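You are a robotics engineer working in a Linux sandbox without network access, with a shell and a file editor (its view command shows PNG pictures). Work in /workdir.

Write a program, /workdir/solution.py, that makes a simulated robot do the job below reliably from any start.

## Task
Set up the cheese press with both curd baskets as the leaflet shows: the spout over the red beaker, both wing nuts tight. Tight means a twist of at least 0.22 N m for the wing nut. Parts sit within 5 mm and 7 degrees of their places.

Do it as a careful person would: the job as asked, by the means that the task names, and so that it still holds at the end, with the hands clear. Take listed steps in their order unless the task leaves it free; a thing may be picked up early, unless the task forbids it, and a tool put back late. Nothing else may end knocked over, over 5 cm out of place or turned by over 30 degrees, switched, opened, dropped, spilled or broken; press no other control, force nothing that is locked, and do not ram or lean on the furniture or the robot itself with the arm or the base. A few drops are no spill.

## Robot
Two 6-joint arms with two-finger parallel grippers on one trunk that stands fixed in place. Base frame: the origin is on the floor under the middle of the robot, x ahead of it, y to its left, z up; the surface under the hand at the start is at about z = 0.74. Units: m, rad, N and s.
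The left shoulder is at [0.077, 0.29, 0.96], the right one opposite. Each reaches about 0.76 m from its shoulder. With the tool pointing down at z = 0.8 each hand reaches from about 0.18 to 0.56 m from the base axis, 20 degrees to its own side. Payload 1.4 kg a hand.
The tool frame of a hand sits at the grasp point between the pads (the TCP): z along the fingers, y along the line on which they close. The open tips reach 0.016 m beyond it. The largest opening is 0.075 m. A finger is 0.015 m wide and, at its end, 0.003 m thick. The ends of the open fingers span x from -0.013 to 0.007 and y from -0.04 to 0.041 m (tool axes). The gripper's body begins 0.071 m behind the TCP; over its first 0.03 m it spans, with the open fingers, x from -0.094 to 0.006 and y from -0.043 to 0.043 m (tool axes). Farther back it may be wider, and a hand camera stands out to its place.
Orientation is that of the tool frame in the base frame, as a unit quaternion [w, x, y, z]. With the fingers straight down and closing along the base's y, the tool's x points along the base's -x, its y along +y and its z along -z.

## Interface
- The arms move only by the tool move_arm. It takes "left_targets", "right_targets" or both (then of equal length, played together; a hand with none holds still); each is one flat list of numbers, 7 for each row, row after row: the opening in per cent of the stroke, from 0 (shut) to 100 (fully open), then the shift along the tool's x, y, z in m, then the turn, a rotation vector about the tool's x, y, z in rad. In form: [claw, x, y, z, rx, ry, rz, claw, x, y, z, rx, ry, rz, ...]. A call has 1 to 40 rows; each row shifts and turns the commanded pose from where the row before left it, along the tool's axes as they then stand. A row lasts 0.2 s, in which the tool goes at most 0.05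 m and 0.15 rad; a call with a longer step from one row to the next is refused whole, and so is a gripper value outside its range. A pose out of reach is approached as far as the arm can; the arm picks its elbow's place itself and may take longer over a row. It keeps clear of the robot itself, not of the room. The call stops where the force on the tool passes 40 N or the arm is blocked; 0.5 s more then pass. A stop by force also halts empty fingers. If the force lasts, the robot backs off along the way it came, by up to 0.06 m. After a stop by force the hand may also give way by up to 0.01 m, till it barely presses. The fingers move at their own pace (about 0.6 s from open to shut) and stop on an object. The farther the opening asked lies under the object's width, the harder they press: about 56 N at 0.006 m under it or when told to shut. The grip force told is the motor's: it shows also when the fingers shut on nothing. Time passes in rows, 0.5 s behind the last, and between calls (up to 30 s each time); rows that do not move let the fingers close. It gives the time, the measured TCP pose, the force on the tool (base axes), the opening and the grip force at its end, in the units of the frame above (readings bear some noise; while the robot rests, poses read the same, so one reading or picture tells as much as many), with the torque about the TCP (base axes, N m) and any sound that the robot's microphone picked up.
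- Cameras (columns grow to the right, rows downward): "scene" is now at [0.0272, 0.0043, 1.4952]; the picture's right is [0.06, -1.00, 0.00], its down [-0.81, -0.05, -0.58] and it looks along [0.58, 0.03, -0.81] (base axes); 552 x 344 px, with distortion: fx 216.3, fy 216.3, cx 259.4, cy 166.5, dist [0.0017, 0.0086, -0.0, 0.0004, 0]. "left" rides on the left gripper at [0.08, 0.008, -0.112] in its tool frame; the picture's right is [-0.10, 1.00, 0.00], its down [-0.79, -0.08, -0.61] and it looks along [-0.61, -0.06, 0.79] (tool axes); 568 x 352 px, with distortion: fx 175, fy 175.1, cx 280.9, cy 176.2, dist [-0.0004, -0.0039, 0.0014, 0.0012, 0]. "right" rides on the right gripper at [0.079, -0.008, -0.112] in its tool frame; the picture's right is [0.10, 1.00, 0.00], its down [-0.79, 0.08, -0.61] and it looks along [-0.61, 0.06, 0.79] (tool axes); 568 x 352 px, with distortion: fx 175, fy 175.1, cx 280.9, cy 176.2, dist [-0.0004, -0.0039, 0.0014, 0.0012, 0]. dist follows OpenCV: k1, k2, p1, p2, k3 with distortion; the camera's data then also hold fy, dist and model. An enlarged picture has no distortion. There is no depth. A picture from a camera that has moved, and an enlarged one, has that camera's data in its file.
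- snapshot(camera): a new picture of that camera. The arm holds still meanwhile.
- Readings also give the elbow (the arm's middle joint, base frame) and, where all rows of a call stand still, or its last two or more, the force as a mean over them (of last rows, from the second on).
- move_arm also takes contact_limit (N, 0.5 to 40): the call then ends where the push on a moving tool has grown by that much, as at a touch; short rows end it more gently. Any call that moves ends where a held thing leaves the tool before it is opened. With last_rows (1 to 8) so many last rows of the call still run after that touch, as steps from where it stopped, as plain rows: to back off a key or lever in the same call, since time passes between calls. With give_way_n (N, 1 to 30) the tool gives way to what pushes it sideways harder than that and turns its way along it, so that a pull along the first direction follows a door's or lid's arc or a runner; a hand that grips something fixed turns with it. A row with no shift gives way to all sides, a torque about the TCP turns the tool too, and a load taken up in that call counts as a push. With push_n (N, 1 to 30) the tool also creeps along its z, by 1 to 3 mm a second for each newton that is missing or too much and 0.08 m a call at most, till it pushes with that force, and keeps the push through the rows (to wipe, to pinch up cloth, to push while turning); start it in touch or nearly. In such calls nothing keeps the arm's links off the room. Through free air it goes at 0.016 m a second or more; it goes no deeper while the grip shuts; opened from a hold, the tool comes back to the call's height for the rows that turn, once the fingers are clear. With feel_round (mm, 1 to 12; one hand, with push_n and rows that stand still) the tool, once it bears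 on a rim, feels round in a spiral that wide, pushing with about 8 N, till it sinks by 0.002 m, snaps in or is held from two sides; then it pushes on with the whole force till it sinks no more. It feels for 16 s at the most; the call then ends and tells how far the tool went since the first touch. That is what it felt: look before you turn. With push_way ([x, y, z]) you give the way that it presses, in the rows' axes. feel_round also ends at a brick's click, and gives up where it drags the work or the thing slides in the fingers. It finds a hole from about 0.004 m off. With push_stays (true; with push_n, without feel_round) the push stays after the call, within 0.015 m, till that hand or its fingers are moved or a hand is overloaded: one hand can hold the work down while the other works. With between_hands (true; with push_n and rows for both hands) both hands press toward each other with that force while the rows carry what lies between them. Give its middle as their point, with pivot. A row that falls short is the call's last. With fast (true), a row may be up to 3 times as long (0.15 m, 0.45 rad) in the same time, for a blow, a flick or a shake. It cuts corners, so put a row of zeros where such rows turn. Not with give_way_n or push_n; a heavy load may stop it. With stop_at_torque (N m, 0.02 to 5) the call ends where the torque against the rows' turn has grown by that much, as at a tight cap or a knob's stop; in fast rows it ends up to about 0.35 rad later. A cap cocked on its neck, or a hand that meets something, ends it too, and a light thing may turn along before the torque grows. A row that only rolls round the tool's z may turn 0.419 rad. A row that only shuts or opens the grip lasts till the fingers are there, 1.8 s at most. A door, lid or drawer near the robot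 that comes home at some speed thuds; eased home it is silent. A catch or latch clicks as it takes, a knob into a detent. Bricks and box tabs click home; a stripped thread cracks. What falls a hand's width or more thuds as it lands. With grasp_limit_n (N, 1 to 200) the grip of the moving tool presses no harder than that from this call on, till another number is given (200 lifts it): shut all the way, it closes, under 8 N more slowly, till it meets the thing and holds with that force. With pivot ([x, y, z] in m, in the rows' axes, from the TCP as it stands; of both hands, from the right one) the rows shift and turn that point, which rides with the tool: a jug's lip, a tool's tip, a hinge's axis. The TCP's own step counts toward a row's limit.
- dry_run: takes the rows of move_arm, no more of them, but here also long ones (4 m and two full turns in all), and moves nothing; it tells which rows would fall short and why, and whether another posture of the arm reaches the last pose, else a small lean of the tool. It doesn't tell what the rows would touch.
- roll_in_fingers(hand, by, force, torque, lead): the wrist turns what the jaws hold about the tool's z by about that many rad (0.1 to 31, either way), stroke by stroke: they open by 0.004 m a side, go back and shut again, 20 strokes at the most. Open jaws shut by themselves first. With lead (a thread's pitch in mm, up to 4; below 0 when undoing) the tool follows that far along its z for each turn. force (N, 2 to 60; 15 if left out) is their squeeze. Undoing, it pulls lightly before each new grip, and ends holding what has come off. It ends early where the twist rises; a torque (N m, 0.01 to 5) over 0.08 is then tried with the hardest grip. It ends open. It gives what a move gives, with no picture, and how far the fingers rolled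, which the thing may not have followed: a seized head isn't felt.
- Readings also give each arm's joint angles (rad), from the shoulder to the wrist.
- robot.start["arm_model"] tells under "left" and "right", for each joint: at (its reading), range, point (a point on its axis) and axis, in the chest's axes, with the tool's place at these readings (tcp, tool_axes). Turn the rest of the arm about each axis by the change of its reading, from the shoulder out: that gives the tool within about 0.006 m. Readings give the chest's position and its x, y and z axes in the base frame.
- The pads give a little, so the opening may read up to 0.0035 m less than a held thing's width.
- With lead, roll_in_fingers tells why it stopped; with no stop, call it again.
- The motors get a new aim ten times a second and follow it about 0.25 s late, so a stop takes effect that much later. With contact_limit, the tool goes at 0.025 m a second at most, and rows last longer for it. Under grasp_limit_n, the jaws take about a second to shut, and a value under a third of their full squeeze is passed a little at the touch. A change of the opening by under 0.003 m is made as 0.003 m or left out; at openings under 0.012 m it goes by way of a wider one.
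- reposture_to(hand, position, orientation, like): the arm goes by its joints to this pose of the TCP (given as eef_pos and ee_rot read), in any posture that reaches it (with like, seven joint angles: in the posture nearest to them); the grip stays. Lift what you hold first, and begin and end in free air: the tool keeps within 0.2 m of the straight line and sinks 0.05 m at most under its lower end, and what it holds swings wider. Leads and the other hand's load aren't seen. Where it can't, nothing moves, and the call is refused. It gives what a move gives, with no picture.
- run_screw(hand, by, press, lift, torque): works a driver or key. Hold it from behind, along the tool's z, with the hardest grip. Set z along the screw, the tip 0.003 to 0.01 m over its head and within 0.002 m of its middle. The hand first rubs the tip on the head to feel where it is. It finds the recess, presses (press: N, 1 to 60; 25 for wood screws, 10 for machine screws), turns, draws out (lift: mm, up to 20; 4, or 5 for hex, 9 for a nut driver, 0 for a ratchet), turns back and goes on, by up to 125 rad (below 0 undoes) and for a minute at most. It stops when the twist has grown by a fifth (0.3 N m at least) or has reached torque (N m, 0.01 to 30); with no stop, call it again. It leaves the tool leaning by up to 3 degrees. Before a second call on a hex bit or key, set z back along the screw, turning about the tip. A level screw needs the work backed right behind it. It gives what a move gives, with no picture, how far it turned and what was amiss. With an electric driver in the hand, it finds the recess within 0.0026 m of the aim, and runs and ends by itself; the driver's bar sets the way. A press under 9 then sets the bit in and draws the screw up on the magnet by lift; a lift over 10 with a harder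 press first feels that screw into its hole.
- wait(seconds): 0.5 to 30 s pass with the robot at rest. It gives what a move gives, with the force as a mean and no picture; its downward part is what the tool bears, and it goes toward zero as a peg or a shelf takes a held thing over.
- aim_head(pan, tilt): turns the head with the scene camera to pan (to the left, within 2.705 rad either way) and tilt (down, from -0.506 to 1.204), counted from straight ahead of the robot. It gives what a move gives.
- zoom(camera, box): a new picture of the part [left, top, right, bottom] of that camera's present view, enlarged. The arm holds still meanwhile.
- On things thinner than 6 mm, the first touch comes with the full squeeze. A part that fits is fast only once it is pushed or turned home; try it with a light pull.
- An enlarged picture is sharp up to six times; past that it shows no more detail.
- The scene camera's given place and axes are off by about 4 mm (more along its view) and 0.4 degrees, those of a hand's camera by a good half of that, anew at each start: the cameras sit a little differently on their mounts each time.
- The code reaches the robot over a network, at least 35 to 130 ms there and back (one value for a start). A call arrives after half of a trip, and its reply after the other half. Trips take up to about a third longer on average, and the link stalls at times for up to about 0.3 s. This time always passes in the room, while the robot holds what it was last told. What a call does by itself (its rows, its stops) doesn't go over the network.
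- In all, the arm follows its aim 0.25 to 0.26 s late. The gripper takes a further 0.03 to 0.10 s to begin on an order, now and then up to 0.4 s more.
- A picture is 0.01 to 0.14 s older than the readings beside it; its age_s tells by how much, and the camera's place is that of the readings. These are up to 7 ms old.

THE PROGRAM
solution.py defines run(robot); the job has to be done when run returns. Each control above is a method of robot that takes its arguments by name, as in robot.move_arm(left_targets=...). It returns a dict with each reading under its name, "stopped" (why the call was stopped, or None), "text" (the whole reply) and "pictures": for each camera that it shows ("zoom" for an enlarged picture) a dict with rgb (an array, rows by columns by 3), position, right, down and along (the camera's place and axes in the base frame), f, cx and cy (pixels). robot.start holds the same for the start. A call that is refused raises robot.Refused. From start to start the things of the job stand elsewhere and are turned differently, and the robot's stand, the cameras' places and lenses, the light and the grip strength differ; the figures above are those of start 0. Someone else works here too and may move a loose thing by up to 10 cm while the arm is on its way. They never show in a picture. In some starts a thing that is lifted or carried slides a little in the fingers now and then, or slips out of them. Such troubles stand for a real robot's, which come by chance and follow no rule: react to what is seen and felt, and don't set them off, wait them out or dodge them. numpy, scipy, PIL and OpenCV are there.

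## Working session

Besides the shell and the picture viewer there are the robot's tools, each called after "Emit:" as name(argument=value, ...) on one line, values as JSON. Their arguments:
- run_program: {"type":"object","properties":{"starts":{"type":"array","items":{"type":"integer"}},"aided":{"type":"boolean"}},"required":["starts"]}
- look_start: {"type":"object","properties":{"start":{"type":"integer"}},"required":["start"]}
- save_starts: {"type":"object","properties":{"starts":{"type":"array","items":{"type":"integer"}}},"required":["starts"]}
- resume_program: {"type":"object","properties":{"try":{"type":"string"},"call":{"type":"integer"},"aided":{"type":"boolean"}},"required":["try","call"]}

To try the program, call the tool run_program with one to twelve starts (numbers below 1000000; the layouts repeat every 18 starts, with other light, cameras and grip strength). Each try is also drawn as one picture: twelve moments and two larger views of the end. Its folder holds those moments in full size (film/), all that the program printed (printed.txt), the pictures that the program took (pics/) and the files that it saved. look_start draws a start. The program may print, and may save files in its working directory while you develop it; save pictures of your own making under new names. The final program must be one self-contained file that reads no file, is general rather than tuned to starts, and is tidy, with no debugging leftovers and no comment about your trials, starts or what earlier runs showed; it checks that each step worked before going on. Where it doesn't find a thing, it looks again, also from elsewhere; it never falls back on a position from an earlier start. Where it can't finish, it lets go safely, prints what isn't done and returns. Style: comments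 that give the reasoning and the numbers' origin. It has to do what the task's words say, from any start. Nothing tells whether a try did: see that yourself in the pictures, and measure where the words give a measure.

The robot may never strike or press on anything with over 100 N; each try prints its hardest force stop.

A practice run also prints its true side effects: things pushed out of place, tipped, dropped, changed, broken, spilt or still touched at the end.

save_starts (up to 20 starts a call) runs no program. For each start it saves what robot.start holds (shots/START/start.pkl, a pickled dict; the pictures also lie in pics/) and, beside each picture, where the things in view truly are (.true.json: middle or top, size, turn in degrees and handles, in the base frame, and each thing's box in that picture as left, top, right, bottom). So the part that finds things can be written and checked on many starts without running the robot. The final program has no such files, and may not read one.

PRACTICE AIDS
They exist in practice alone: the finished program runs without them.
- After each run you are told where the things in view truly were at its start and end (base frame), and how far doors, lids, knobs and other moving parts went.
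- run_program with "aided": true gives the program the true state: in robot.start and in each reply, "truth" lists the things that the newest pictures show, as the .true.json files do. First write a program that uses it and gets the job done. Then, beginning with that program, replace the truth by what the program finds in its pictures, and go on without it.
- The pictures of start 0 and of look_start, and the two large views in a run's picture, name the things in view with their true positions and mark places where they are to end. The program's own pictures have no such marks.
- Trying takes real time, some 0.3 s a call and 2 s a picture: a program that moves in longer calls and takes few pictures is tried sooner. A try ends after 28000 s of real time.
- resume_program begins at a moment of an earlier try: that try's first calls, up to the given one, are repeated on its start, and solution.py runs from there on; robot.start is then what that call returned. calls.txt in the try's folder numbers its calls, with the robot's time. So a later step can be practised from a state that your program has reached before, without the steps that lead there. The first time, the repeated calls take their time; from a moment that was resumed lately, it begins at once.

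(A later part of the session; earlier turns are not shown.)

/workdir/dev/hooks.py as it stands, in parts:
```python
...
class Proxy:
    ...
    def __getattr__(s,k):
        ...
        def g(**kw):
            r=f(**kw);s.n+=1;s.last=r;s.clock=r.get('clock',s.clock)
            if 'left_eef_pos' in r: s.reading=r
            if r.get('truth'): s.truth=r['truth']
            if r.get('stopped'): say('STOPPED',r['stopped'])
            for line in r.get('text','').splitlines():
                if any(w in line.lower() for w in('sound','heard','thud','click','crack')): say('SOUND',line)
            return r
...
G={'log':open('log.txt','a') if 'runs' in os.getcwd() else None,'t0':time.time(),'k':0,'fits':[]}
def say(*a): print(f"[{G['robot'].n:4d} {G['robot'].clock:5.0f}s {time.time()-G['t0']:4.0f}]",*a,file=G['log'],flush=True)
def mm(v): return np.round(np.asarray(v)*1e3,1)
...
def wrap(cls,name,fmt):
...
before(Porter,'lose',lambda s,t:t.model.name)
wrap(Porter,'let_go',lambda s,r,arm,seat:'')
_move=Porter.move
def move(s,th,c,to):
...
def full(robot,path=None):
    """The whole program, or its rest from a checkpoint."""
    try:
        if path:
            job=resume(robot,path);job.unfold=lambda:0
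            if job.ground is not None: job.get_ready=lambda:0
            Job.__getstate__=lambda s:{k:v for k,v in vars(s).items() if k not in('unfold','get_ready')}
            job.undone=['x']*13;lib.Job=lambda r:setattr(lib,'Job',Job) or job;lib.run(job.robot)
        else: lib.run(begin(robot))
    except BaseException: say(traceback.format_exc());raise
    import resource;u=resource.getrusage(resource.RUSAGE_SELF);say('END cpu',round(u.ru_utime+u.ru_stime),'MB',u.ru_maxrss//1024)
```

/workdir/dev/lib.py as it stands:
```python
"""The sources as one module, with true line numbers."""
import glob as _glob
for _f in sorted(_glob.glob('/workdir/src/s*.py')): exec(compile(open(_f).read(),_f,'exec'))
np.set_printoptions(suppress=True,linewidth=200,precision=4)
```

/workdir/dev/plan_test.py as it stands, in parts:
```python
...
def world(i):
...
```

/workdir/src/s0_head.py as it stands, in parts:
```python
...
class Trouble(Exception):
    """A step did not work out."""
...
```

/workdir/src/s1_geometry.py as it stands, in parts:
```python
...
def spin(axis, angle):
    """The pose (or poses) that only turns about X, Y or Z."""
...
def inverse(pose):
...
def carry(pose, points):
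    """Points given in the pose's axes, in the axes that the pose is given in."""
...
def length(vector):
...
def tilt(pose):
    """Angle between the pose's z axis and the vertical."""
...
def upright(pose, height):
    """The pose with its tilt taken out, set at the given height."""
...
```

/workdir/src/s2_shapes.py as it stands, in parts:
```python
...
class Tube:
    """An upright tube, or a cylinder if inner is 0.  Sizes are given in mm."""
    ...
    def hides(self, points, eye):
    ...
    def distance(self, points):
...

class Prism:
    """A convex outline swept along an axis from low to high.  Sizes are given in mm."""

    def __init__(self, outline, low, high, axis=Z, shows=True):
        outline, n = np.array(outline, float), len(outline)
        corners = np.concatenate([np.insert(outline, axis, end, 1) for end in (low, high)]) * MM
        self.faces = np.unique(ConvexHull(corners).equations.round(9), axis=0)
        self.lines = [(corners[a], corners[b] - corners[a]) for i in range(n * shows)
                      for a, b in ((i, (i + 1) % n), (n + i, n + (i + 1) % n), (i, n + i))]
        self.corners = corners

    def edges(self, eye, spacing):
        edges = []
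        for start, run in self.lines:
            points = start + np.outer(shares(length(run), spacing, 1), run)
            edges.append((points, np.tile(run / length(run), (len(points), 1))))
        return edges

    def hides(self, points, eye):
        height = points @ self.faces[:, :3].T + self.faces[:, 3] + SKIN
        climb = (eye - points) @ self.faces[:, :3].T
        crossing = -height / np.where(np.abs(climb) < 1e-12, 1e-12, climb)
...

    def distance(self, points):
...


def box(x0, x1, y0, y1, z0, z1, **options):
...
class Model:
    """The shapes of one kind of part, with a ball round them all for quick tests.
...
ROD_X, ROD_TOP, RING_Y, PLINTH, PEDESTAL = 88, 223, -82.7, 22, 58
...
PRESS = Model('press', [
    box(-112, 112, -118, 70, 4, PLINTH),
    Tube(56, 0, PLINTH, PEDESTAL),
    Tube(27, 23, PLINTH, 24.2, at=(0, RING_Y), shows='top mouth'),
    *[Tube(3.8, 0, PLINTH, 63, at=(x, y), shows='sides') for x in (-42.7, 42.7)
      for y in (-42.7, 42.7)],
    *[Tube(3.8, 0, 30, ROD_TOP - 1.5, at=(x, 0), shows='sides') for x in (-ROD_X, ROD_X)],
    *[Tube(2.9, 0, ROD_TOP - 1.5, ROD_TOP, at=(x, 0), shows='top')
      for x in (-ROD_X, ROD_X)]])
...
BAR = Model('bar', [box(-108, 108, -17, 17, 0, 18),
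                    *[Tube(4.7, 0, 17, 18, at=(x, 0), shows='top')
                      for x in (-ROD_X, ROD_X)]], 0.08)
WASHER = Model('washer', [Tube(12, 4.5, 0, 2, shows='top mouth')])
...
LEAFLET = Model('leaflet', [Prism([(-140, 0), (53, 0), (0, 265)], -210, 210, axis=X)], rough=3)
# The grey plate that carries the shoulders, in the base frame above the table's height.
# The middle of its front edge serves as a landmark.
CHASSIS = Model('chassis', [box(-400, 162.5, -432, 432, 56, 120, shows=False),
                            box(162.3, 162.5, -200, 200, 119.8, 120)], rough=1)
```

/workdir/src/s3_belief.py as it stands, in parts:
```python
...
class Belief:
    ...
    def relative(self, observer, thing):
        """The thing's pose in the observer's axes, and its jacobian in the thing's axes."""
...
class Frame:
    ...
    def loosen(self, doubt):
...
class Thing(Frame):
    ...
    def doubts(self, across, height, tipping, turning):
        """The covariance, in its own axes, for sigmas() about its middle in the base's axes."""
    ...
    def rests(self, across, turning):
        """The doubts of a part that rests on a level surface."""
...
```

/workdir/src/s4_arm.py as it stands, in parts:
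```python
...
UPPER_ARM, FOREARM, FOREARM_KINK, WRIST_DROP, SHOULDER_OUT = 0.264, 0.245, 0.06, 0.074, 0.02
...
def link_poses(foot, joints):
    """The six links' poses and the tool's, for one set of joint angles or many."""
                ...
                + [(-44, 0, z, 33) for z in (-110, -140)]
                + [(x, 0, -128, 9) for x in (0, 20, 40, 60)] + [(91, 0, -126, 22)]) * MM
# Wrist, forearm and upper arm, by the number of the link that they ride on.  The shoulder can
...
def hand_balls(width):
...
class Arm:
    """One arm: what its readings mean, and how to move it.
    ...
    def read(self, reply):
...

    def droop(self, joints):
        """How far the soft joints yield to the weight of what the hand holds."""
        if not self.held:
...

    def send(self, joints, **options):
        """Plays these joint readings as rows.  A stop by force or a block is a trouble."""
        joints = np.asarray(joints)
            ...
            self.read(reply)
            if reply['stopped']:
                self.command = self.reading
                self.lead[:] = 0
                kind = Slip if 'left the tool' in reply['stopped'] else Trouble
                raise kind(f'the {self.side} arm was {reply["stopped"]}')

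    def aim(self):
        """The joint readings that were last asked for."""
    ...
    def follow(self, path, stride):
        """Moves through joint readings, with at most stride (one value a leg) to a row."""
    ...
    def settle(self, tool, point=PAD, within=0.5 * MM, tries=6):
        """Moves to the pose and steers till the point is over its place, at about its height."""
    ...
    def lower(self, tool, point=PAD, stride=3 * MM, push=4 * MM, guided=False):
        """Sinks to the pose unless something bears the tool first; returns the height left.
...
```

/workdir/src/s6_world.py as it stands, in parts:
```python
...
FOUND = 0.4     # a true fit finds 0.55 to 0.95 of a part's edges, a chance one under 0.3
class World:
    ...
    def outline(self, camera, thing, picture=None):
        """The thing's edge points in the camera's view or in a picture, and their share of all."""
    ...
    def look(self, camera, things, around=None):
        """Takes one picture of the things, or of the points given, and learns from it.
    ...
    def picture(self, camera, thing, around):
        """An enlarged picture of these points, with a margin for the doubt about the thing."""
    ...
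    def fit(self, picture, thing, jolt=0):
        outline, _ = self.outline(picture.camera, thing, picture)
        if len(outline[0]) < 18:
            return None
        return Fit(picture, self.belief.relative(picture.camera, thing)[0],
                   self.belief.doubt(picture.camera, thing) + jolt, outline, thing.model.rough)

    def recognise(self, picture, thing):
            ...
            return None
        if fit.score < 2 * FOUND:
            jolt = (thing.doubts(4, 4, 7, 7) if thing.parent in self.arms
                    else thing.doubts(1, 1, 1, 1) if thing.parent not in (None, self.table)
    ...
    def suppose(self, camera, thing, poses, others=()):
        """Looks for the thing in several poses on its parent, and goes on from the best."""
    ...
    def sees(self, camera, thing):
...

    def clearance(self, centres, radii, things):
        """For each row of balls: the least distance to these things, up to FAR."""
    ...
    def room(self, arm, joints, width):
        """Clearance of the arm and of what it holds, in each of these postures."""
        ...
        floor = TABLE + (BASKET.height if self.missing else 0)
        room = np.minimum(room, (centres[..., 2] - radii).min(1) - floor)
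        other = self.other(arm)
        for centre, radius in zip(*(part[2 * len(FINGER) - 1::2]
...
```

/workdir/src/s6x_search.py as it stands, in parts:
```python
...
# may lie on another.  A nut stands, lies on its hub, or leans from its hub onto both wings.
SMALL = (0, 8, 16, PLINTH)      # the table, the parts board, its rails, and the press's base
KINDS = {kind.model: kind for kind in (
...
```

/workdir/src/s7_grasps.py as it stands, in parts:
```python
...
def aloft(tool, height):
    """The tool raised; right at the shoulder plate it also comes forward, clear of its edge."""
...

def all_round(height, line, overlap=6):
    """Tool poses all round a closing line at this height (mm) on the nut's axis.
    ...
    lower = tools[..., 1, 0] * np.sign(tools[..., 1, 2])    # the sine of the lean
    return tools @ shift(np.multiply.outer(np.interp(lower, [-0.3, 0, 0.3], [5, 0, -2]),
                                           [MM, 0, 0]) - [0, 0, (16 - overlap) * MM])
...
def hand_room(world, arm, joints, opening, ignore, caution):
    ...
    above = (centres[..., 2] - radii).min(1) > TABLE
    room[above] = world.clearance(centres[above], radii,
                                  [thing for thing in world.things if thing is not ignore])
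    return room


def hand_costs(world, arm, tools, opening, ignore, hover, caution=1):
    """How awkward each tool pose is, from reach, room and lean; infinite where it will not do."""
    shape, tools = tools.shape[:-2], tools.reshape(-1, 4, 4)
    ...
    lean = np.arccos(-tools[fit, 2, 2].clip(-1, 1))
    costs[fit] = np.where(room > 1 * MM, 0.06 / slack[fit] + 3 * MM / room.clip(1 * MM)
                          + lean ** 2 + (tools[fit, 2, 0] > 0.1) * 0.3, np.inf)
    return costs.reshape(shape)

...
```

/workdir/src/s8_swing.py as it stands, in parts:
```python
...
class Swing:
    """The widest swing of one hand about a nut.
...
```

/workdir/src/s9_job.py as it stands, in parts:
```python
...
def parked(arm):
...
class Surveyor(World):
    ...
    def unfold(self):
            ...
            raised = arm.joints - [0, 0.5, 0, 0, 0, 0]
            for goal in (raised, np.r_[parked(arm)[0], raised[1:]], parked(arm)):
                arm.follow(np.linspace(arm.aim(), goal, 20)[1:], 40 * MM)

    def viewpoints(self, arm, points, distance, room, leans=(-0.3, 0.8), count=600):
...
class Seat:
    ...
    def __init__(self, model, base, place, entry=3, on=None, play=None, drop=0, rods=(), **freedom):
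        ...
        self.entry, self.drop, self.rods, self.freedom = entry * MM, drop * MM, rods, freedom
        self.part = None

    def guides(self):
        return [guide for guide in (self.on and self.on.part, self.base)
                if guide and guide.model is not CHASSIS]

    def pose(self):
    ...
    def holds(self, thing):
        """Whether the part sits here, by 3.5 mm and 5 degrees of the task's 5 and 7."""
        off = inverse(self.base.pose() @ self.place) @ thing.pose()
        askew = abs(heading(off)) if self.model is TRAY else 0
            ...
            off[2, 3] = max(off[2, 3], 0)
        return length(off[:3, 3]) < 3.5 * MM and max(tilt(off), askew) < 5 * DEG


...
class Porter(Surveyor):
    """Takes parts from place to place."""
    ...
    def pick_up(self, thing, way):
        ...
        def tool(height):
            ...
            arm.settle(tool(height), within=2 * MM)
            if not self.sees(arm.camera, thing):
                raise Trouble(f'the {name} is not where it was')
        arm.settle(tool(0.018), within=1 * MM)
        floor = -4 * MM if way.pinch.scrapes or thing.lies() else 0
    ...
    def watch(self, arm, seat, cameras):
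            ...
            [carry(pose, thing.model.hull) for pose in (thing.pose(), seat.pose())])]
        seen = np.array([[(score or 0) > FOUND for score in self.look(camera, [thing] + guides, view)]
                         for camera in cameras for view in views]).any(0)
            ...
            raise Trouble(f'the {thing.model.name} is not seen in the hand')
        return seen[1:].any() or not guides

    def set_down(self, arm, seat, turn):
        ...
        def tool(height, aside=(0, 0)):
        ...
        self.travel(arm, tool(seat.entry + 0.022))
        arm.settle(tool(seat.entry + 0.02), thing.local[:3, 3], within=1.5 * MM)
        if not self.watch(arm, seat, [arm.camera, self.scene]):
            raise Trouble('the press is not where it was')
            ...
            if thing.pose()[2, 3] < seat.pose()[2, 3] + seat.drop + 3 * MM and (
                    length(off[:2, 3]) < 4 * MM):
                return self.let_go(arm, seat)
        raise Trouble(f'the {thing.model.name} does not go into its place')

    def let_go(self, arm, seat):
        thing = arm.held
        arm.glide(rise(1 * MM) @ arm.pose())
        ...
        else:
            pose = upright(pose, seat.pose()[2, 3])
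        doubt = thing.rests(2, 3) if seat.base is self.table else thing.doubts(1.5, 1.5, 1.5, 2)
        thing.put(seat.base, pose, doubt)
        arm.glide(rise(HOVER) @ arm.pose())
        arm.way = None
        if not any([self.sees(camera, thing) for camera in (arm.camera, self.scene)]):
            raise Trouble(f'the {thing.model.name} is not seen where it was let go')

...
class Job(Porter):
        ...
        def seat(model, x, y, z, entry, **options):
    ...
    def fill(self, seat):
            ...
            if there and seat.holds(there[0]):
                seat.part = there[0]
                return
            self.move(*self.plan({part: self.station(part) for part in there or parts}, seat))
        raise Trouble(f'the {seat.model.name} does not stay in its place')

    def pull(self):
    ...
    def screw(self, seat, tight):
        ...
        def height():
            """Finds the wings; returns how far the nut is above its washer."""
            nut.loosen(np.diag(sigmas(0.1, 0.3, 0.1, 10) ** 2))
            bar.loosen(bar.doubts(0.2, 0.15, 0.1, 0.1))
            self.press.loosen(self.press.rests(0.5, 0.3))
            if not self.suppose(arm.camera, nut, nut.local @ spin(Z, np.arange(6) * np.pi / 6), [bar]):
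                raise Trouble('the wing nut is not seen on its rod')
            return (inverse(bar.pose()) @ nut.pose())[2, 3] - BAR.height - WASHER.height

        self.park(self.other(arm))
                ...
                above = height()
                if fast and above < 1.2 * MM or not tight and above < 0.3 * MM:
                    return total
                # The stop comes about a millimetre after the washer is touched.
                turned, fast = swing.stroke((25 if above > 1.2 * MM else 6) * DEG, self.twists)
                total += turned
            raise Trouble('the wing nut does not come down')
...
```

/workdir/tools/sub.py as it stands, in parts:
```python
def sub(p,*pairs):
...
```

```bash
cd /workdir && cat tools/sub.py && cat > /tmp/e1.py <<'E'
import sys;sys.path.insert(0,'/workdir/tools')
from sub import *
sub('s2_shapes.py',
('''class Prism:
''','''class Thread(Tube):
    """A threaded rod.  Seen level, its outline is a saw blade, of the given radius on average.

    Seen from 17 degrees higher or more, the crests close up, and they stand out by 0.34 mm.
    """

    def edges(self, eye, spacing):
        edges = []
        for points, tangents in super().edges(eye, spacing):
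            steep = ((eye - points)[:, 2:] / length((eye - points)[:, None, :2]) / 0.31) ** 4
            outward = (points - self.at) * [1, 1, 0] / self.outer
            edges.append((points + 0.34 * MM * steep / (1 + steep) * outward, tangents))
        return edges


class Prism:
'''),
("*[Tube(3.8, 0, 30, ROD_TOP - 1.5,","*[Thread(3.66, 0, 30, ROD_TOP - 1.5,"),
("*[Tube(2.9, 0, ROD_TOP - 1.5,","*[Tube(3, 0, ROD_TOP - 1.5,"),
('''# The grey plate that carries the shoulders, in the base frame above the table's height.
# The middle of its front edge serves as a landmark.
CHASSIS = Model('chassis', [box(-400, 162.5, -432, 432, 56, 120, shows=False),
''','''# The grey plate with the shoulders' two posts, in the base frame above the table's height.
# The middle of its front edge serves as a landmark.
CHASSIS = Model('chassis', [box(-400, 162.5, -432, 432, 56, 120, shows=False),
                            *[Tube(45, 0, 120, 220, at=(60, y), shows='') for y in (-300, 300)],
'''))
sub('s4_arm.py',
("[(91, 0, -126, 22)]) * MM","[(89, y, -124, 17) for y in (-7, 7)]) * MM"),
('''    def droop(self, joints):''','''    def own_room(self, joints, width):
        """The hand's clearance from the plate and the upper arm, as the robot reckons it.

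        The robot goes by its readings here, and stops short of a pose that has none.
        """
        links, balls = link_poses(self.foot, joints), hand_balls(width)
        centres = carry(links[-1], balls[:, :3])
        plate = CHASSIS.distance(centres.reshape(-1, 3) - [0, 0, TABLE]).reshape(-1, len(balls))
        local = carry(inverse(links[1]), centres)
        upper_arm = length(local - local.clip(0, [0, 0, UPPER_ARM])) - 0.05
        return (np.minimum(plate, upper_arm) - balls[:, 3]).min(1)

    def droop(self, joints):'''),
('''A stop by force or a block is a trouble."""''','''To be stopped or to fall short is a trouble."""'''),
('''            if reply['stopped']:
                self.command = self.reading
                self.lead[:] = 0
                kind = Slip if 'left the tool' in reply['stopped'] else Trouble
                raise kind(f'the {self.side} arm was {reply["stopped"]}')
''','''            stop = reply['stopped'] or 'out of reach' in reply['text'] and 'short of its aim'
            if stop:    # the robot then counts on from where the tool is
                self.command = self.reading
                self.lead[:] = 0
                kind = Slip if 'left the tool' in stop else Trouble
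                raise kind(f'the {self.side} arm was {stop}')
'''))
sub('s6_world.py',
('''        outline, _ = self.outline(picture.camera, thing, picture)
        if len(outline[0]) < 18:
            return None
        return Fit(picture, self.belief.relative(picture.camera, thing)[0],
                   self.belief.doubt(picture.camera, thing) + jolt, outline, thing.model.rough)
''','''        outline, share = self.outline(picture.camera, thing, picture)
        if len(outline[0]) < 18:
            return None
        fit = Fit(picture, self.belief.relative(picture.camera, thing)[0],
                  self.belief.doubt(picture.camera, thing) + jolt, outline, thing.model.rough)
        fit.share = share
        return fit
'''),
('''        if fit.score < 2 * FOUND:
''','''        # A close view of a rod alone cannot tell a jolt of the press from a flaw in its width.
        if fit.score < 2 * FOUND and (thing.model is not PRESS or fit.share > 0.15):
'''),
('''    def clearance(self, centres''','''    def confirms(self, arm, thing):
        """False if the hand's camera, or else the scene camera, views its place and misses it."""
        scores = (self.look(camera, [thing])[0] for camera in (arm.camera, self.scene))
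        return next((score > FOUND for score in scores if score is not None), True)

    def clearance(self, centres'''),
('''        room = np.minimum(room, (centres[..., 2] - radii).min(1) - floor)
''','''        room = np.min([room, (centres[..., 2] - radii).min(1) - floor,
                       arm.own_room(joints, width)], 0)
'''))
sub('s6x_search.py',
("SMALL = (0, 8, 16, PLINTH)      # the table, the parts board, its rails, and the press's base",
 "SMALL = (0, 8, 16, PLINTH, 204)     # the table, the parts board, its rails, the press, its bar"))
sub('s7_grasps.py',
("def all_round(height, line, overlap=6):","def all_round(height, line, overlap=5.5):"),
("[5, 0, -2]","[2, 0, -4]"),
('''    room[above] = world.clearance(centres[above], radii,
                                  [thing for thing in world.things if thing is not ignore])
    return room
''','''    room[above] = world.clearance(centres[above], radii,
                                  [thing for thing in world.things if thing is not ignore])
    room[room > 0] = np.minimum(room[room > 0], arm.own_room(joints[room > 0], opening))
    return room
'''),
('''    """How awkward each tool pose is, from reach, room and lean; infinite where it will not do."""''',
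 '''    """How awkward each tool pose is, by reach, room, lean and view; infinite if it will not do."""'''),
('''    costs[fit] = np.where(room > 1 * MM, 0.06 / slack[fit] + 3 * MM / room.clip(1 * MM)
                          + lean ** 2 + (tools[fit, 2, 0] > 0.1) * 0.3, np.inf)
''','''    eyes = carry(aloft(tools[fit], hover / 2), arm.camera.local[:3, 3])
    blind = CHASSIS.hides(tools[fit, :3, 3] - [0, 0, TABLE], eyes - [0, 0, TABLE])
    costs[fit] = np.where(room > 1 * MM, 0.06 / slack[fit] + 3 * MM / room.clip(1 * MM)
                          + lean ** 2 + (tools[fit, 2, 0] > 0.1) * 0.3 + 3 * blind, np.inf)
'''))
sub('s9_job.py',
('''            for goal in (raised, np.r_[parked(arm)[0], raised[1:]], parked(arm)):
                arm.follow(np.linspace(arm.aim(), goal, 20)[1:], 40 * MM)
''','''            with suppress(Trouble):     # a planned route then has to do it
                for goal in (raised, np.r_[parked(arm)[0], raised[1:]], parked(arm)):
                    arm.follow(np.linspace(arm.aim(), goal, 20)[1:], 40 * MM)
'''),
('''        self.part = None

    def guides''','''        self.part = None
        # What it rests on leaves a follower or the plate no play; a rod centres its part anyway.
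        self.slack = (8 if rods else 3.5 if play and play < 1 else 2.3) * MM

    def guides'''),
('''        """Whether the part sits here, by 3.5 mm and 5 degrees of the task's 5 and 7."""
''','''        """Whether the part sits here, well within the task's 5 mm and 7 degrees."""
'''),
('''        return length(off[:3, 3]) < 3.5 * MM and max(tilt(off), askew) < 5 * DEG
''','''        return (length(off[:2, 3]) < self.slack and abs(off[2, 3]) < 3 * MM
                and max(tilt(off), askew) < 5 * DEG)
'''),
('''            if not self.sees(arm.camera, thing):
                raise Trouble(f'the {name} is not where it was')
''','''            if not self.confirms(arm, thing):
                raise Trouble(f'the {name} is not where it was')
'''),
('''        seen = np.array([[(score''','''        if seat.rods and self.scene in cameras:
            self.look(self.scene, [self.press])
        seen = np.array([[(score'''),
("        return seen[1:].any() or not guides\n","        return seen[1:].any()\n"),
('''        return [guide for guide in (self.on and self.on.part, self.base)
                if guide and guide.model is not CHASSIS]
''','''        return [guide for guide in (self.on and self.on.part, self.base) if guide]
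'''),
('''        arm.settle(tool(seat.entry + 0.02), thing.local[:3, 3], within=1.5 * MM)
''','''        if seat.base is self.table:     # nothing has to fit here, so it only feels for the top
            arm.settle(tool(0.014), thing.local[:3, 3], within=2 * MM)
            arm.lower(tool(-0.01), thing.local[:3, 3])
            return self.let_go(arm, seat, turn)
        arm.settle(tool(seat.entry + 0.02), thing.local[:3, 3], within=1.5 * MM)
'''),
('''                    length(off[:2, 3]) < 4 * MM):
                return self.let_go(arm, seat)
''','''                    length(off[:2, 3]) < max(4 * MM, seat.slack)):
                return self.let_go(arm, seat, turn)
'''),
('''    def let_go(self, arm, seat):
''','''    def let_go(self, arm, seat, turn):
'''),
('''        else:
            pose = upright(pose, seat.pose()[2, 3])
        doubt = thing.rests(2, 3) if seat.base is self.table else thing.doubts(1.5, 1.5, 1.5, 2)
''','''        else:
            pose = upright(seat.pose() @ turn if seat.rods else pose, seat.pose()[2, 3])
        doubt = thing.rests(2, 3) if seat.base is self.table else thing.doubts(1.5, 1.5, 1.5, 2)
        if seat.rods:   # it is on the rods within its holes' play, wherever it has pushed them
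            doubt = thing.doubts(0.4, 1, 1, 0.25 if thing.model is BAR else 4)
            self.press.loosen(self.press.rests(1, 0.5))
'''),
('''        if not any([self.sees(camera, thing) for camera in (arm.camera, self.scene)]):
''','''        seen = [self.look(camera, [thing] + seat.guides() * bool(seat.rods))[0] or 0
                for camera in (arm.camera, self.scene)]
        if max(seen) < FOUND:
'''),
('''                seat.part = there[0]
                return
''','''                seat.part = there[0]
                return
            if there:   # each new grasp may shift what is below, so less is asked of the next try
                seat.slack = max(seat.slack, min(seat.slack + 1.2 * MM, 4.7 * MM))
'''),
('''            """Finds the wings; returns how far the nut is above its washer."""''',
 '''            """Finds the wings; returns how far the nut is above its washer.

            Under one nut alone the bar gives way and tilts, so a level bar's height counts too.
            """'''),
('''            if not self.suppose(arm.camera, nut, nut.local @ spin(Z, np.arange(6) * np.pi / 6), [bar]):
                raise Trouble('the wing nut is not seen on its rod')
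            return (inverse(bar.pose()) @ nut.pose())[2, 3] - BAR.height - WASHER.height
''','''            turns = nut.local @ spin(Z, np.arange(6) * np.pi / 6)
            if not self.suppose(arm.camera, nut, turns, [bar, self.press]):
                raise Trouble('the wing nut is not seen on its rod')
            over_bar = inverse(np.array([bar.local, self.bar.place])) @ nut.local
            return over_bar[:, 2, 3].min() - BAR.height - WASHER.height
'''),
('''                if fast and above < 1.2 * MM or not tight and above < 0.3 * MM:
                    return total
                # The stop comes about a millimetre after the washer is touched.
                turned, fast = swing.stroke((25 if above > 1.2 * MM else 6) * DEG, self.twists)
''','''                if fast and above < 2.5 * MM or not tight and above < 0.5 * MM:
                    return total
                # The stop comes about a millimetre after the washer is touched.
                step = 6 if above < 1 * MM else 25 if above < 2.5 * MM else 180
                turned, fast = swing.stroke(step * DEG, self.twists)
'''))
E
python /tmp/e1.py && cat >> dev/hooks.py <<'E'

_let_go=Porter.let_go
def let_go(s,arm,seat,turn):
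    if seat.rods:
        th=arm.held;off=(th.pose()-seat.pose())[:3,3];v=(th.pose()-arm.camera.pose())[:3,3];a=np.arctan2(v[1],v[0])
        say('ONROD',th.model.name,'along,across,z',mm(spin(Z,-a)[:3,:3]@off),'elev %.0f'%np.degrees(np.arcsin(-v[2]/length(v))),'tilt %.1f'%np.degrees(tilt(th.pose())))
    return _let_go(s,arm,seat,turn)
Porter.let_go=let_go
class Enough(BaseException): pass
_recover=Porter.recover
def recover(s):
    G['troubles']=G.get('troubles',0)+1
    if G['troubles']>G.get('most',7): raise Enough('too many troubles')
    return _recover(s)
Porter.recover=recover
_send=Arm.send
def send(s,*a,**k):
    if G.get('robot') and time.time()-G['t0']>G.get('minutes',110)*60: raise Enough('out of real time')
    return _send(s,*a,**k)
Arm.send=send
def fast():
    """Only two strokes a nut."""
    G['minutes']=55;_stroke=Swing.stroke
    def stroke(s,*a):
        r=_stroke(s,*a);s.count=getattr(s,'count',0)+1
        if s.count==2: raise StopIteration
        return r
    Swing.stroke=stroke;_screw=Job.screw
    def screw(s,seat,tight):
        if getattr(seat,'done',0): return 0
        try: _screw(s,seat,tight)
        except StopIteration: seat.done=1
        return 0
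    Job.screw=screw
E
python - <<'E'
import re
p='/workdir/dev/hooks.py';s=open(p).read()
s=s.replace("wrap(Porter,'let_go',lambda s,r,arm,seat:'')\n","")
s=s.replace("    except BaseException: say(traceback.format_exc());raise","    except Enough as e: say('ENOUGH',e);print('ENOUGH',e)\n    except BaseException: say(traceback.format_exc());raise")
s=s.replace("            if r.get('stopped'): say('STOPPED',r['stopped'])\n","            if r.get('stopped'): say('STOPPED',r['stopped'])\n            if 'out of reach' in r.get('text',''): say('STOPPED',[l for l in r['text'].splitlines() if 'out of reach' in l])\n")
open(p,'w').write(s)
E
tools/both.sh dev/plan_test.py "0 1 2 3 4 5 6 7 8" "9 10 11 12 13 14 15 16 17"
```

```text
def sub(p,*pairs):
    p='/workdir/'+(p if '/' in p else 'src/'+p);s=open(p).read()
    for a,b in pairs:
        assert a in s,(p,a);s=s.replace(a,b)
    open(p,'w').write(s)
def cut(p,start,end,new):
    p='/workdir/'+(p if '/' in p else 'src/'+p);s=open(p).read();a=s.index(start);b=s.index(end,a) if end else len(s)
    open(p,'w').write(s[:a]+new+s[b:])
0 win:r0/3.9/35>-55 win:r0/4.5/15>75 sw l170 sw l170 6s
1 was:r0/3.1/45>45 win:r0/0.5/0>0+l0/1.4/35>35 sw l130 sw l170 12s
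2 win:r0/3.3/40>-50 win:l1/2.4/-15>-15+l0/2.0/-35>55 sw l170 sw l170 10s
3 bar:r0/0.3/0>0+l1/1.9/35>35 was:l0/3.4/50>50 win:r0/3.1/40>-50 win:r0/0.6/-5>-5+l0/2.2/50>-40 sw l150 sw l170 11s
4 bar:r0/0.3/0>0+l0/1.9/35>35 win:l0/0.9/-5>-5+l0/2.0/-35>55 sw l125 sw l160 11s
5 sw l170 sw r160 6s
6 bar:r0/0.4/0>0+r3/4.1/50>50 was:r0/3.9/50>60 win:r0/3.5/0>90 win:r0/3.9/5>85 sw l140 sw r140 7s
7 PULL:r [-31. -17.   0.] grip [ 91.  -3. 107.] lean 60 q [ 0.3  0.5  0.4 -1.9  0.5  0.3] free 41 bar:r0/0.7/20>20+l1/2.8/-40>-40 was:r0/3.4/50>50 win:r0/2.3/45>45+r0/2.6/-20>70 sw l140 sw r140 10s
8 bar:r0/0.4/0>0+l0/1.4/20>20 win:l0/4.3/0>90 sw l150 sw l170 7s
9 win:r0/4.1/5>85 sw l150 sw l170 7s
10 ASIDE:l0/5.3/-15>-15 sw r170 sw l170 11s
11 bar:r2/3.2/50>50 was:l0/3.8/55>55 win:l0/1.4/30>30+l0/2.2/-30>60 sw l170 sw l160 8s
12 bar:r0/0.9/0>0+l0/0.9/20>20 sw l140 sw l170 8s
13 PULL:l [-33.  12.   0.] grip [-92.  -1. 107.] lean 60 q [-0.8  0.3  0.7 -1.8  0.8  0.6] free 50 bar:r3/4.1/50>50 was:r0/4.1/50>60 win:r0/0.4/0>0+r0/2.5/-25>65 win:r0/1.5/40>40+r0/2.2/-30>60 sw l130 sw l170 12s
14 bar:r3/4.1/45>45 win:l0/5.1/0>90 win:r0/1.3/-15>-15+r0/2.4/35>-55 sw l170 sw l170 9s
15 bar:r1/0.8/10>10+l0/2.2/35>35 win:r0/4.0/10>80 sw l140 sw l170 7s
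16 PULL:l [-32.  15.   0.] grip [-89.   4. 107.] lean 60 q [-0.3  0.3  0.7 -1.7 -0.8 -0.7] free 50 was:r0/3.4/50>50 win:r0/0.8/25>25+r0/2.3/-25>65 sw l140 sw l170 9s
17 win:r1/2.3/-20>-20+r0/2.5/-25>65 sw l170 sw l170 10s
```

```bash
cd /workdir && python - <<'E'
import sys;sys.path.insert(0,'/workdir/tools')
from sub import *
sub('s9_job.py',('''        seen = [self.look(camera, [thing] + seat.guides() * bool(seat.rods))[0] or 0
                for camera in (arm.camera, self.scene)]
        if max(seen) < FOUND:
''','''        if not any([self.sees(camera, thing) for camera in (arm.camera, self.scene)]):
'''))
E
cat > tools/stub_fast.py <<'E'
import sys;sys.path.insert(0,'/workdir/dev')
from hooks import full,fast
def run(robot):
    fast();full(robot)
E
cat > tools/stub_full.py <<'E'
import sys;sys.path.insert(0,'/workdir/dev')
from hooks import full
def run(robot):
    full(robot)
E
cp tools/stub_fast.py solution.py; free -m | head -2
```

```text
               total        used        free      shared  buff/cache   available
Mem:            3984         379        3492          13         354        3605
```

Emit:
run_program(starts=[0,3,4,6,10,11,13,14,17], aided=true)

```text
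start 0: the program ran to its end; ended at 907 s after 844 calls; force stops 0; side effects: none; picture: runs/035_start0/film.png
truly, at the start (base frame, m): press base middle [0.414, 0.154, 0.851], turned 92.0 degrees; whey beaker middle [0.192, 0.127, 0.756], turned -53.0 degrees; spouted tray middle [0.247, -0.07, 0.749], turned -87.0 degrees; drip plate middle [0.447, -0.055, 0.752], turned -87.0 degrees; curd basket middle [0.268, 0.376, 0.766], turned 147.0 degrees; wooden follower middle [0.269, 0.523, 0.756], turned 83.0 degrees; curd basket middle [0.433, 0.396, 0.766], turned 158.0 degrees; wooden follower middle [0.464, 0.53, 0.756], turned 156.0 degrees; press bar middle [0.336, -0.303, 0.749], turned 12.0 degrees; steel washer middle [0.341, -0.194, 0.757], turned -102.0 degrees; steel washer middle [0.387, -0.204, 0.757], turned -102.0 degrees; wing nut middle [0.536, -0.1, 0.748], turned 101.0 degrees; wing nut middle [0.232, -0.17, 0.756], turned 33.0 degrees; parts board middle [0.317, -0.188, 0.748], turned -102.0 degrees
truly, at the end (base frame, m): press base middle [0.414, 0.154, 0.851], turned 92.0 degrees; whey beaker middle [0.472, 0.157, 0.779], turned -31.0 degrees; spouted tray middle [0.402, 0.154, 0.807], turned 97.0 degrees; drip plate middle [0.39, 0.155, 0.867], turned -78.0 degrees; curd basket middle [0.392, 0.153, 0.892], turned -57.0 degrees; wooden follower middle [0.39, 0.154, 0.846], turned 86.0 degrees; curd basket middle [0.391, 0.153, 0.828], turned 70.0 degrees; wooden follower middle [0.392, 0.154, 0.91], turned 148.0 degrees; press bar middle [0.39, 0.154, 0.935], turned 93.0 degrees; steel washer middle [0.387, 0.241, 0.945], turned -19.0 degrees; steel washer middle [0.394, 0.066, 0.945], turned -129.0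 degrees; wing nut middle [0.386, 0.241, 0.963], turned -104.0 degrees; wing nut middle [0.394, 0.065, 0.963], turned -114.0 degrees
The press is set up.

start 3: the program ran to its end; ended at 966 s after 867 calls; force stops 0; side effects: none; picture: runs/035_start3/film.png
truly, at the start (base frame, m): press base middle [0.505, 0.175, 0.851], turned 90.0 degrees; whey beaker middle [0.309, 0.169, 0.756], turned -13.0 degrees; spouted tray middle [0.344, -0.066, 0.749], turned -85.0 degrees; drip plate middle [0.575, -0.041, 0.752], turned -128.0 degrees; curd basket middle [0.325, 0.278, 0.766], turned 147.0 degrees; wooden follower middle [0.311, 0.425, 0.756], turned 173.0 degrees; curd basket middle [0.46, 0.368, 0.766], turned -91.0 degrees; wooden follower middle [0.51, 0.545, 0.756], turned -16.0 degrees; press bar middle [0.433, -0.304, 0.749], turned -157.0 degrees; steel washer middle [0.456, -0.187, 0.757], turned -99.0 degrees; steel washer middle [0.502, -0.194, 0.757], turned -99.0 degrees; wing nut middle [0.298, -0.193, 0.748], turned -86.0 degrees; wing nut middle [0.607, -0.166, 0.748], turned -25.0 degrees; parts board middle [0.431, -0.183, 0.748], turned -99.0 degrees
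truly, at the end (base frame, m): press base middle [0.505, 0.175, 0.851], turned 90.0 degrees; whey beaker middle [0.564, 0.176, 0.779], turned 87.0 degrees; spouted tray middle [0.493, 0.175, 0.807], turned 93.0 degrees; drip plate middle [0.481, 0.176, 0.867], turned -119.0 degrees; curd basket middle [0.481, 0.175, 0.892], turned 82.0 degrees; wooden follower middle [0.482, 0.175, 0.846], turned 82.0 degrees; curd basket middle [0.48, 0.176, 0.828], turned -159.0 degrees; wooden follower middle [0.481, 0.174, 0.91], turned -66.0 degrees; press bar middle [0.481, 0.175, 0.935], turned 90.0 degrees; steel washer middle [0.482, 0.264, 0.945], turned -38.0 degrees; steel washer middle [0.481, 0.087, 0.945], turned -119.0 degrees; wing nut middle [0.482, 0.263, 0.963], turned -97.0 degrees; wing nut middle [0.481, 0.087, 0.963], turned -111.0 degrees
The press is set up.

start 4: the program did not end by itself; ended at 638 s after 652 calls; force stops 0; side effects: none; picture: runs/035_start4/film.png
truly, at the start (base frame, m): press base middle [0.481, 0.145, 0.851], turned -85.0 degrees; whey beaker middle [0.255, 0.089, 0.756], turned 176.0 degrees; spouted tray middle [0.319, -0.055, 0.749], turned -90.0 degrees; drip plate middle [0.559, -0.06, 0.752], turned 14.0 degrees; curd basket middle [0.267, 0.265, 0.766], turned -120.0 degrees; wooden follower middle [0.314, 0.55, 0.756], turned 14.0 degrees; curd basket middle [0.569, 0.356, 0.766], turned 31.0 degrees; wooden follower middle [0.433, 0.453, 0.756], turned 78.0 degrees; press bar middle [0.311, -0.31, 0.749], turned 54.0 degrees; steel washer middle [0.42, -0.168, 0.757], turned -90.0 degrees; steel washer middle [0.467, -0.168, 0.757], turned -90.0 degrees; wing nut middle [0.213, -0.029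, 0.748], turned 90.0 degrees; wing nut middle [0.258, -0.152, 0.748], turned -60.0 degrees; parts board middle [0.395, -0.168, 0.748], turned -90.0 degrees
truly, at the end (base frame, m): press base middle [0.481, 0.145, 0.851], turned -85.0 degrees; whey beaker middle [0.422, 0.141, 0.779], turned -92.0 degrees; spouted tray middle [0.494, 0.146, 0.807], turned -85.0 degrees; drip plate middle [0.505, 0.148, 0.867], turned 40.0 degrees; curd basket middle [0.504, 0.147, 0.828], turned -71.0 degrees; wooden follower middle [0.505, 0.148, 0.846], turned -21.0 degrees; curd basket middle [0.504, 0.146, 0.892], turned 16.0 degrees; wooden follower middle [0.503, 0.146, 0.91], turned 63.0 degrees; press bar middle [0.505, 0.147, 0.935], turned 95.0 degrees; steel washer middle [0.496, 0.236, 0.945], turned -37.0 degrees; steel washer middle [0.466, -0.168, 0.757], turned -90.0 degrees; wing nut middle [0.213, -0.029, 0.748], turned 90.0 degrees; wing nut middle [0.258, -0.152, 0.748], turned -60.0 degrees
Trouble: the basket is not where it was.
Trouble: the fingers met something on their way round the washer.

start 6: the program ran to its end; ended at 1349 s after 1242 calls; force stops 0; side effects: none; picture: runs/035_start6/film.png
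truly, at the start (base frame, m): press base middle [0.502, 0.063, 0.851], turned -96.0 degrees; whey beaker middle [0.349, 0.096, 0.756], turned -36.0 degrees; spouted tray middle [0.362, -0.14, 0.749], turned -96.0 degrees; drip plate middle [0.56, -0.153, 0.752], turned -62.0 degrees; curd basket middle [0.34, 0.27, 0.766], turned -73.0 degrees; wooden follower middle [0.429, 0.508, 0.756], turned -114.0 degrees; curd basket middle [0.5, 0.255, 0.766], turned -90.0 degrees; wooden follower middle [0.579, 0.402, 0.756], turned 132.0 degrees; press bar middle [0.394, -0.347, 0.749], turned 8.0 degrees; steel washer middle [0.47, -0.268, 0.757], turned -90.0 degrees; steel washer middle [0.517, -0.268, 0.757], turned -90.0 degrees; wing nut middle [0.553, -0.328, 0.748], turned 17.0 degrees; wing nut middle [0.273, 0.056, 0.748], turned -99.0 degrees; parts board middle [0.445, -0.268, 0.748], turned -90.0 degrees
truly, at the end (base frame, m): press base middle [0.502, 0.063, 0.851], turned -96.0 degrees; whey beaker middle [0.444, 0.069, 0.779], turned -32.0 degrees; spouted tray middle [0.516, 0.062, 0.807], turned -96.0 degrees; drip plate middle [0.527, 0.057, 0.867], turned -68.0 degrees; curd basket middle [0.526, 0.059, 0.892], turned 142.0 degrees; wooden follower middle [0.527, 0.057, 0.846], turned -169.0 degrees; curd basket middle [0.528, 0.058, 0.828], turned -107.0 degrees; wooden follower middle [0.525, 0.06, 0.91], turned 96.0 degrees; press bar middle [0.394, -0.347, 0.749], turned 8.0 degrees; steel washer middle [0.47, -0.268, 0.757], turned -90.0 degrees; steel washer middle [0.517, -0.268, 0.757], turned -90.0 degrees; wing nut middle [0.553, -0.328, 0.748], turned 17.0 degrees; wing nut middle [0.273, 0.056, 0.748], turned -99.0 degrees
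Trouble: a parts board is not found.
Trouble: a washer is not found.
Trouble: a washer is not found.
Trouble: a wing nut is not found.
Trouble: neither arm can bring the bar to its place.
Trouble: neither arm can bring the bar to its place.
Trouble: neither arm can bring the bar to its place.
Trouble: neither arm can bring the bar to its place.
ENOUGH too many troubles

start 10: the program ran to its end; ended at 1638 s after 1568 calls; force stops 0; side effects: none; picture: runs/035_start10/film.png
truly, at the start (base frame, m): press base middle [0.331, 0.072, 0.851], turned -88.0 degrees; whey beaker middle [0.506, 0.132, 0.756], turned -121.0 degrees; spouted tray middle [0.229, -0.134, 0.749], turned -105.0 degrees; drip plate middle [0.536, -0.047, 0.752], turned -83.0 degrees; curd basket middle [0.253, 0.281, 0.766], turned 4.0 degrees; wooden follower middle [0.288, 0.457, 0.756], turned -136.0 degrees; curd basket middle [0.471, 0.31, 0.766], turned 65.0 degrees; wooden follower middle [0.526, 0.464, 0.756], turned 173.0 degrees; press bar middle [0.404, -0.439, 0.749], turned 138.0 degrees; steel washer middle [0.452, -0.165, 0.757], turned -84.0 degrees; steel washer middle [0.498, -0.16, 0.757], turned -84.0 degrees; wing nut middle [0.18, 0.112, 0.748], turned 65.0 degrees; wing nut middle [0.431, -0.292, 0.748], turned 162.0 degrees; parts board middle [0.427, -0.168, 0.748], turned -84.0 degrees; leaflet middle [0.725, 0.17, 0.873], turned -86.0 degrees
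truly, at the end (base frame, m): press base middle [0.331, 0.072, 0.851], turned -88.0 degrees; whey beaker middle [0.272, 0.071, 0.779], turned 60.0 degrees; spouted tray middle [0.229, -0.134, 0.749], turned -105.0 degrees; drip plate middle [0.509, 0.091, 0.752], turned 50.0 degrees; curd basket middle [0.253, 0.281, 0.766], turned 4.0 degrees; wooden follower middle [0.288, 0.457, 0.756], turned -136.0 degrees; curd basket middle [0.471, 0.31, 0.766], turned 65.0 degrees; wooden follower middle [0.526, 0.464, 0.756], turned 173.0 degrees; press bar middle [0.404, -0.439, 0.749], turned 138.0 degrees; steel washer middle [0.452, -0.165, 0.757], turned -84.0 degrees; steel washer middle [0.498, -0.16, 0.757], turned -84.0 degrees; wing nut middle [0.18, 0.112, 0.748], turned 65.0 degrees; wing nut middle [0.431, -0.292, 0.748], turned 162.0 degrees
Trouble: the tray does not go into its place.
Trouble: the tray does not go into its place.
Trouble: the tray does not go into its place.
Trouble: the tray does not go into its place.
Trouble: the tray does not go into its place.
Trouble: the tray does not go into its place.
Given up: six tries have failed.
Not done: the tray is not in place; the basket is not in place; the follower is not in place; the drip plate is not in place; the basket is not in place; the follower is not in place; the bar is not in place; the washer is not in place; the washer is not in place; the wing nut is not in place; the wing nut is not in place; the wing nuts are not tight.

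start 11: the program ran to its end; ended at 981 s after 889 calls; force stops 0; side effects: none; picture: runs/035_start11/film.png
truly, at the start (base frame, m): press base middle [0.426, 0.15, 0.851], turned -90.0 degrees; whey beaker middle [0.264, 0.215, 0.756], turned -106.0 degrees; spouted tray middle [0.305, -0.049, 0.749], turned -91.0 degrees; drip plate middle [0.499, -0.065, 0.752], turned -90.0 degrees; curd basket middle [0.41, 0.363, 0.766], turned -81.0 degrees; wooden follower middle [0.352, 0.537, 0.756], turned 167.0 degrees; curd basket middle [0.563, 0.355, 0.766], turned -1.0 degrees; wooden follower middle [0.49, 0.56, 0.756], turned -41.0 degrees; press bar middle [0.447, -0.3, 0.749], turned -178.0 degrees; steel washer middle [0.531, -0.205, 0.757], turned -81.0 degrees; steel washer middle [0.578, -0.197, 0.757], turned -81.0 degrees; wing nut middle [0.32, -0.204, 0.748], turned -130.0 degrees; wing nut middle [0.591, 0.114, 0.748], turned 38.0 degrees; parts board middle [0.506, -0.209, 0.748], turned -81.0 degrees
truly, at the end (base frame, m): press base middle [0.426, 0.15, 0.851], turned -90.0 degrees; whey beaker middle [0.367, 0.15, 0.779], turned -16.0 degrees; spouted tray middle [0.439, 0.151, 0.807], turned -90.0 degrees; drip plate middle [0.45, 0.15, 0.867], turned -81.0 degrees; curd basket middle [0.45, 0.15, 0.892], turned -129.0 degrees; wooden follower middle [0.45, 0.15, 0.846], turned 106.0 degrees; curd basket middle [0.449, 0.15, 0.828], turned -43.0 degrees; wooden follower middle [0.449, 0.15, 0.91], turned -91.0 degrees; press bar middle [0.449, 0.151, 0.935], turned -90.0 degrees; steel washer middle [0.45, 0.062, 0.945], turned 10.0 degrees; steel washer middle [0.45, 0.238, 0.945], turned 29.0 degrees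; wing nut middle [0.45, 0.238, 0.963], turned 99.0 degrees; wing nut middle [0.45, 0.062, 0.963], turned 167.0 degrees
Trouble: the basket is not where it was.
Trouble: the wing nut is not where it was.
The press is set up.

start 13: the program ran to its end; ended at 1379 s after 1213 calls; force stops 0; side effects: none; picture: runs/035_start13/film.png
truly, at the start (base frame, m): press base middle [0.535, 0.074, 0.851], turned 0.0 degrees; whey beaker middle [0.336, -0.101, 0.756], turned 20.0 degrees; spouted tray middle [0.455, -0.156, 0.749], turned 102.0 degrees; drip plate middle [0.682, -0.137, 0.752], turned 129.0 degrees; curd basket middle [0.412, 0.261, 0.766], turned 156.0 degrees; wooden follower middle [0.42, 0.398, 0.756], turned 160.0 degrees; curd basket middle [0.683, 0.291, 0.766], turned -97.0 degrees; wooden follower middle [0.664, 0.454, 0.756], turned 7.0 degrees; press bar middle [0.447, -0.475, 0.749], turned 176.0 degrees; steel washer middle [0.502, -0.269, 0.757], turned -91.0 degrees; steel washer middle [0.549, -0.27, 0.757], turned -91.0 degrees; wing nut middle [0.68, -0.313, 0.748], turned 103.0 degrees; wing nut middle [0.333, -0.276, 0.748], turned -112.0 degrees; parts board middle [0.477, -0.269, 0.748], turned -91.0 degrees
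truly, at the end (base frame, m): press base middle [0.503, 0.076, 0.851], turned -5.0 degrees; whey beaker middle [0.497, 0.016, 0.779], turned -16.0 degrees; spouted tray middle [0.505, 0.088, 0.807], turned -6.0 degrees; drip plate middle [0.505, 0.099, 0.867], turned 152.0 degrees; curd basket middle [0.506, 0.098, 0.828], turned 145.0 degrees; wooden follower middle [0.507, 0.099, 0.846], turned 164.0 degrees; curd basket middle [0.506, 0.097, 0.892], turned -127.0 degrees; wooden follower middle [0.505, 0.097, 0.91], turned -30.0 degrees; press bar middle [0.506, 0.099, 0.935], turned 175.0 degrees; steel washer middle [0.593, 0.092, 0.945], turned 14.0 degrees; steel washer middle [0.417, 0.107, 0.945], turned -113.0 degrees; wing nut middle [0.68, -0.313, 0.748], turned 103.0 degrees; wing nut middle [0.593, 0.092, 0.964], turned -131.0 degrees
Trouble: the right arm was stopped in row 1 (right hand): the held thing left the tool; the commanded pose is now the measured one.
Trouble: a wing nut is not found.
Trouble: the fingers met something on their way round the wing nut.
Trouble: a wing nut is not found.
Trouble: a wing nut is not found.
Trouble: a wing nut is not found.
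Given up: six tries have failed.
Not done: the wing nut is not in place; the wing nut is not in place; the wing nuts are not tight.

start 14: the program ran to its end; ended at 1259 s after 1081 calls; force stops 0; side effects: none; picture: runs/035_start14/film.png
truly, at the start (base frame, m): press base middle [0.379, 0.196, 0.851], turned -90.0 degrees; whey beaker middle [0.233, 0.275, 0.756], turned -50.0 degrees; spouted tray middle [0.263, -0.004, 0.749], turned -92.0 degrees; drip plate middle [0.502, -0.013, 0.752], turned -98.0 degrees; curd basket middle [0.251, 0.436, 0.766], turned 164.0 degrees; wooden follower middle [0.257, 0.569, 0.756], turned -156.0 degrees; curd basket middle [0.482, 0.417, 0.766], turned 30.0 degrees; wooden follower middle [0.391, 0.591, 0.756], turned 10.0 degrees; press bar middle [0.477, -0.271, 0.749], turned 121.0 degrees; steel washer middle [0.309, -0.118, 0.757], turned -94.0 degrees; steel washer middle [0.356, -0.121, 0.757], turned -94.0 degrees; wing nut middle [0.201, -0.188, 0.748], turned -79.0 degrees; wing nut middle [0.231, 0.131, 0.748], turned -7.0 degrees; parts board middle [0.284, -0.116, 0.748], turned -94.0 degrees
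truly, at the end (base frame, m): press base middle [0.379, 0.196, 0.851], turned -90.0 degrees; whey beaker middle [0.32, 0.197, 0.779], turned 39.0 degrees; spouted tray middle [0.392, 0.196, 0.807], turned -90.0 degrees; drip plate middle [0.405, 0.196, 0.867], turned -83.0 degrees; curd basket middle [0.404, 0.196, 0.828], turned 180.0 degrees; wooden follower middle [0.404, 0.196, 0.846], turned -176.0 degrees; curd basket middle [0.403, 0.195, 0.892], turned -37.0 degrees; wooden follower middle [0.405, 0.195, 0.91], turned -31.0 degrees; press bar middle [0.403, 0.197, 0.935], turned 90.0 degrees; steel washer middle [0.404, 0.284, 0.945], turned -47.0 degrees; steel washer middle [0.403, 0.108, 0.945], turned -44.0 degrees; wing nut middle [0.201, -0.188, 0.748], turned -79.0 degrees; wing nut middle [0.403, 0.284, 0.964], turned -42.0 degrees
Trouble: the left arm was stopped in row 1 (left hand): the held thing left the tool; the commanded pose is now the measured one.
Trouble: a wing nut is not found.
Trouble: a wing nut is not found.
Trouble: a wing nut is not found.
Trouble: a wing nut is not found.
Trouble: a wing nut is not found.
Given up: six tries have failed.
Not done: the wing nut is not in place; the wing nut is not in place; the wing nuts are not tight.

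start 17: the program ran to its end; ended at 1071 s after 966 calls; force stops 1, the hardest at 40 N; side effects: none; picture: runs/035_start17/film.png
truly, at the start (base frame, m): press base middle [0.372, 0.165, 0.851], turned -91.0 degrees; whey beaker middle [0.212, 0.256, 0.756], turned 18.0 degrees; spouted tray middle [0.281, -0.057, 0.749], turned -76.0 degrees; drip plate middle [0.492, -0.051, 0.752], turned -100.0 degrees; curd basket middle [0.264, 0.377, 0.766], turned -151.0 degrees; wooden follower middle [0.278, 0.542, 0.756], turned -35.0 degrees; curd basket middle [0.418, 0.379, 0.766], turned -79.0 degrees; wooden follower middle [0.468, 0.573, 0.756], turned 8.0 degrees; press bar middle [0.373, -0.363, 0.749], turned 133.0 degrees; steel washer middle [0.37, -0.168, 0.757], turned -90.0 degrees; steel washer middle [0.417, -0.168, 0.757], turned -90.0 degrees; wing nut middle [0.192, -0.221, 0.748], turned 149.0 degrees; wing nut middle [0.33, -0.22, 0.748], turned 13.0 degrees; parts board middle [0.345, -0.168, 0.748], turned -90.0 degrees; leaflet middle [0.73, 0.116, 0.873], turned -83.0 degrees
truly, at the end (base frame, m): press base middle [0.372, 0.165, 0.851], turned -91.0 degrees; whey beaker middle [0.313, 0.166, 0.779], turned -14.0 degrees; spouted tray middle [0.385, 0.164, 0.807], turned -92.0 degrees; drip plate middle [0.396, 0.162, 0.867], turned -77.0 degrees; curd basket middle [0.397, 0.164, 0.892], turned 13.0 degrees; wooden follower middle [0.396, 0.163, 0.846], turned -27.0 degrees; curd basket middle [0.396, 0.163, 0.828], turned -161.0 degrees; wooden follower middle [0.396, 0.165, 0.91], turned -24.0 degrees; press bar middle [0.396, 0.164, 0.935], turned -91.0 degrees; steel washer middle [0.398, 0.253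, 0.945], turned -15.0 degrees; steel washer middle [0.393, 0.077, 0.945], turned -109.0 degrees; wing nut middle [0.394, 0.076, 0.963], turned -149.0 degrees; wing nut middle [0.398, 0.252, 0.963], turned -167.0 degrees
Trouble: the right arm cannot reach that far.
Trouble: the right arm was stopped in row 1 (right hand): the force on the tool passed its limit at 40 N (the readings are from after the stop); the commanded pose is now the measured one.
The press is set up.
```

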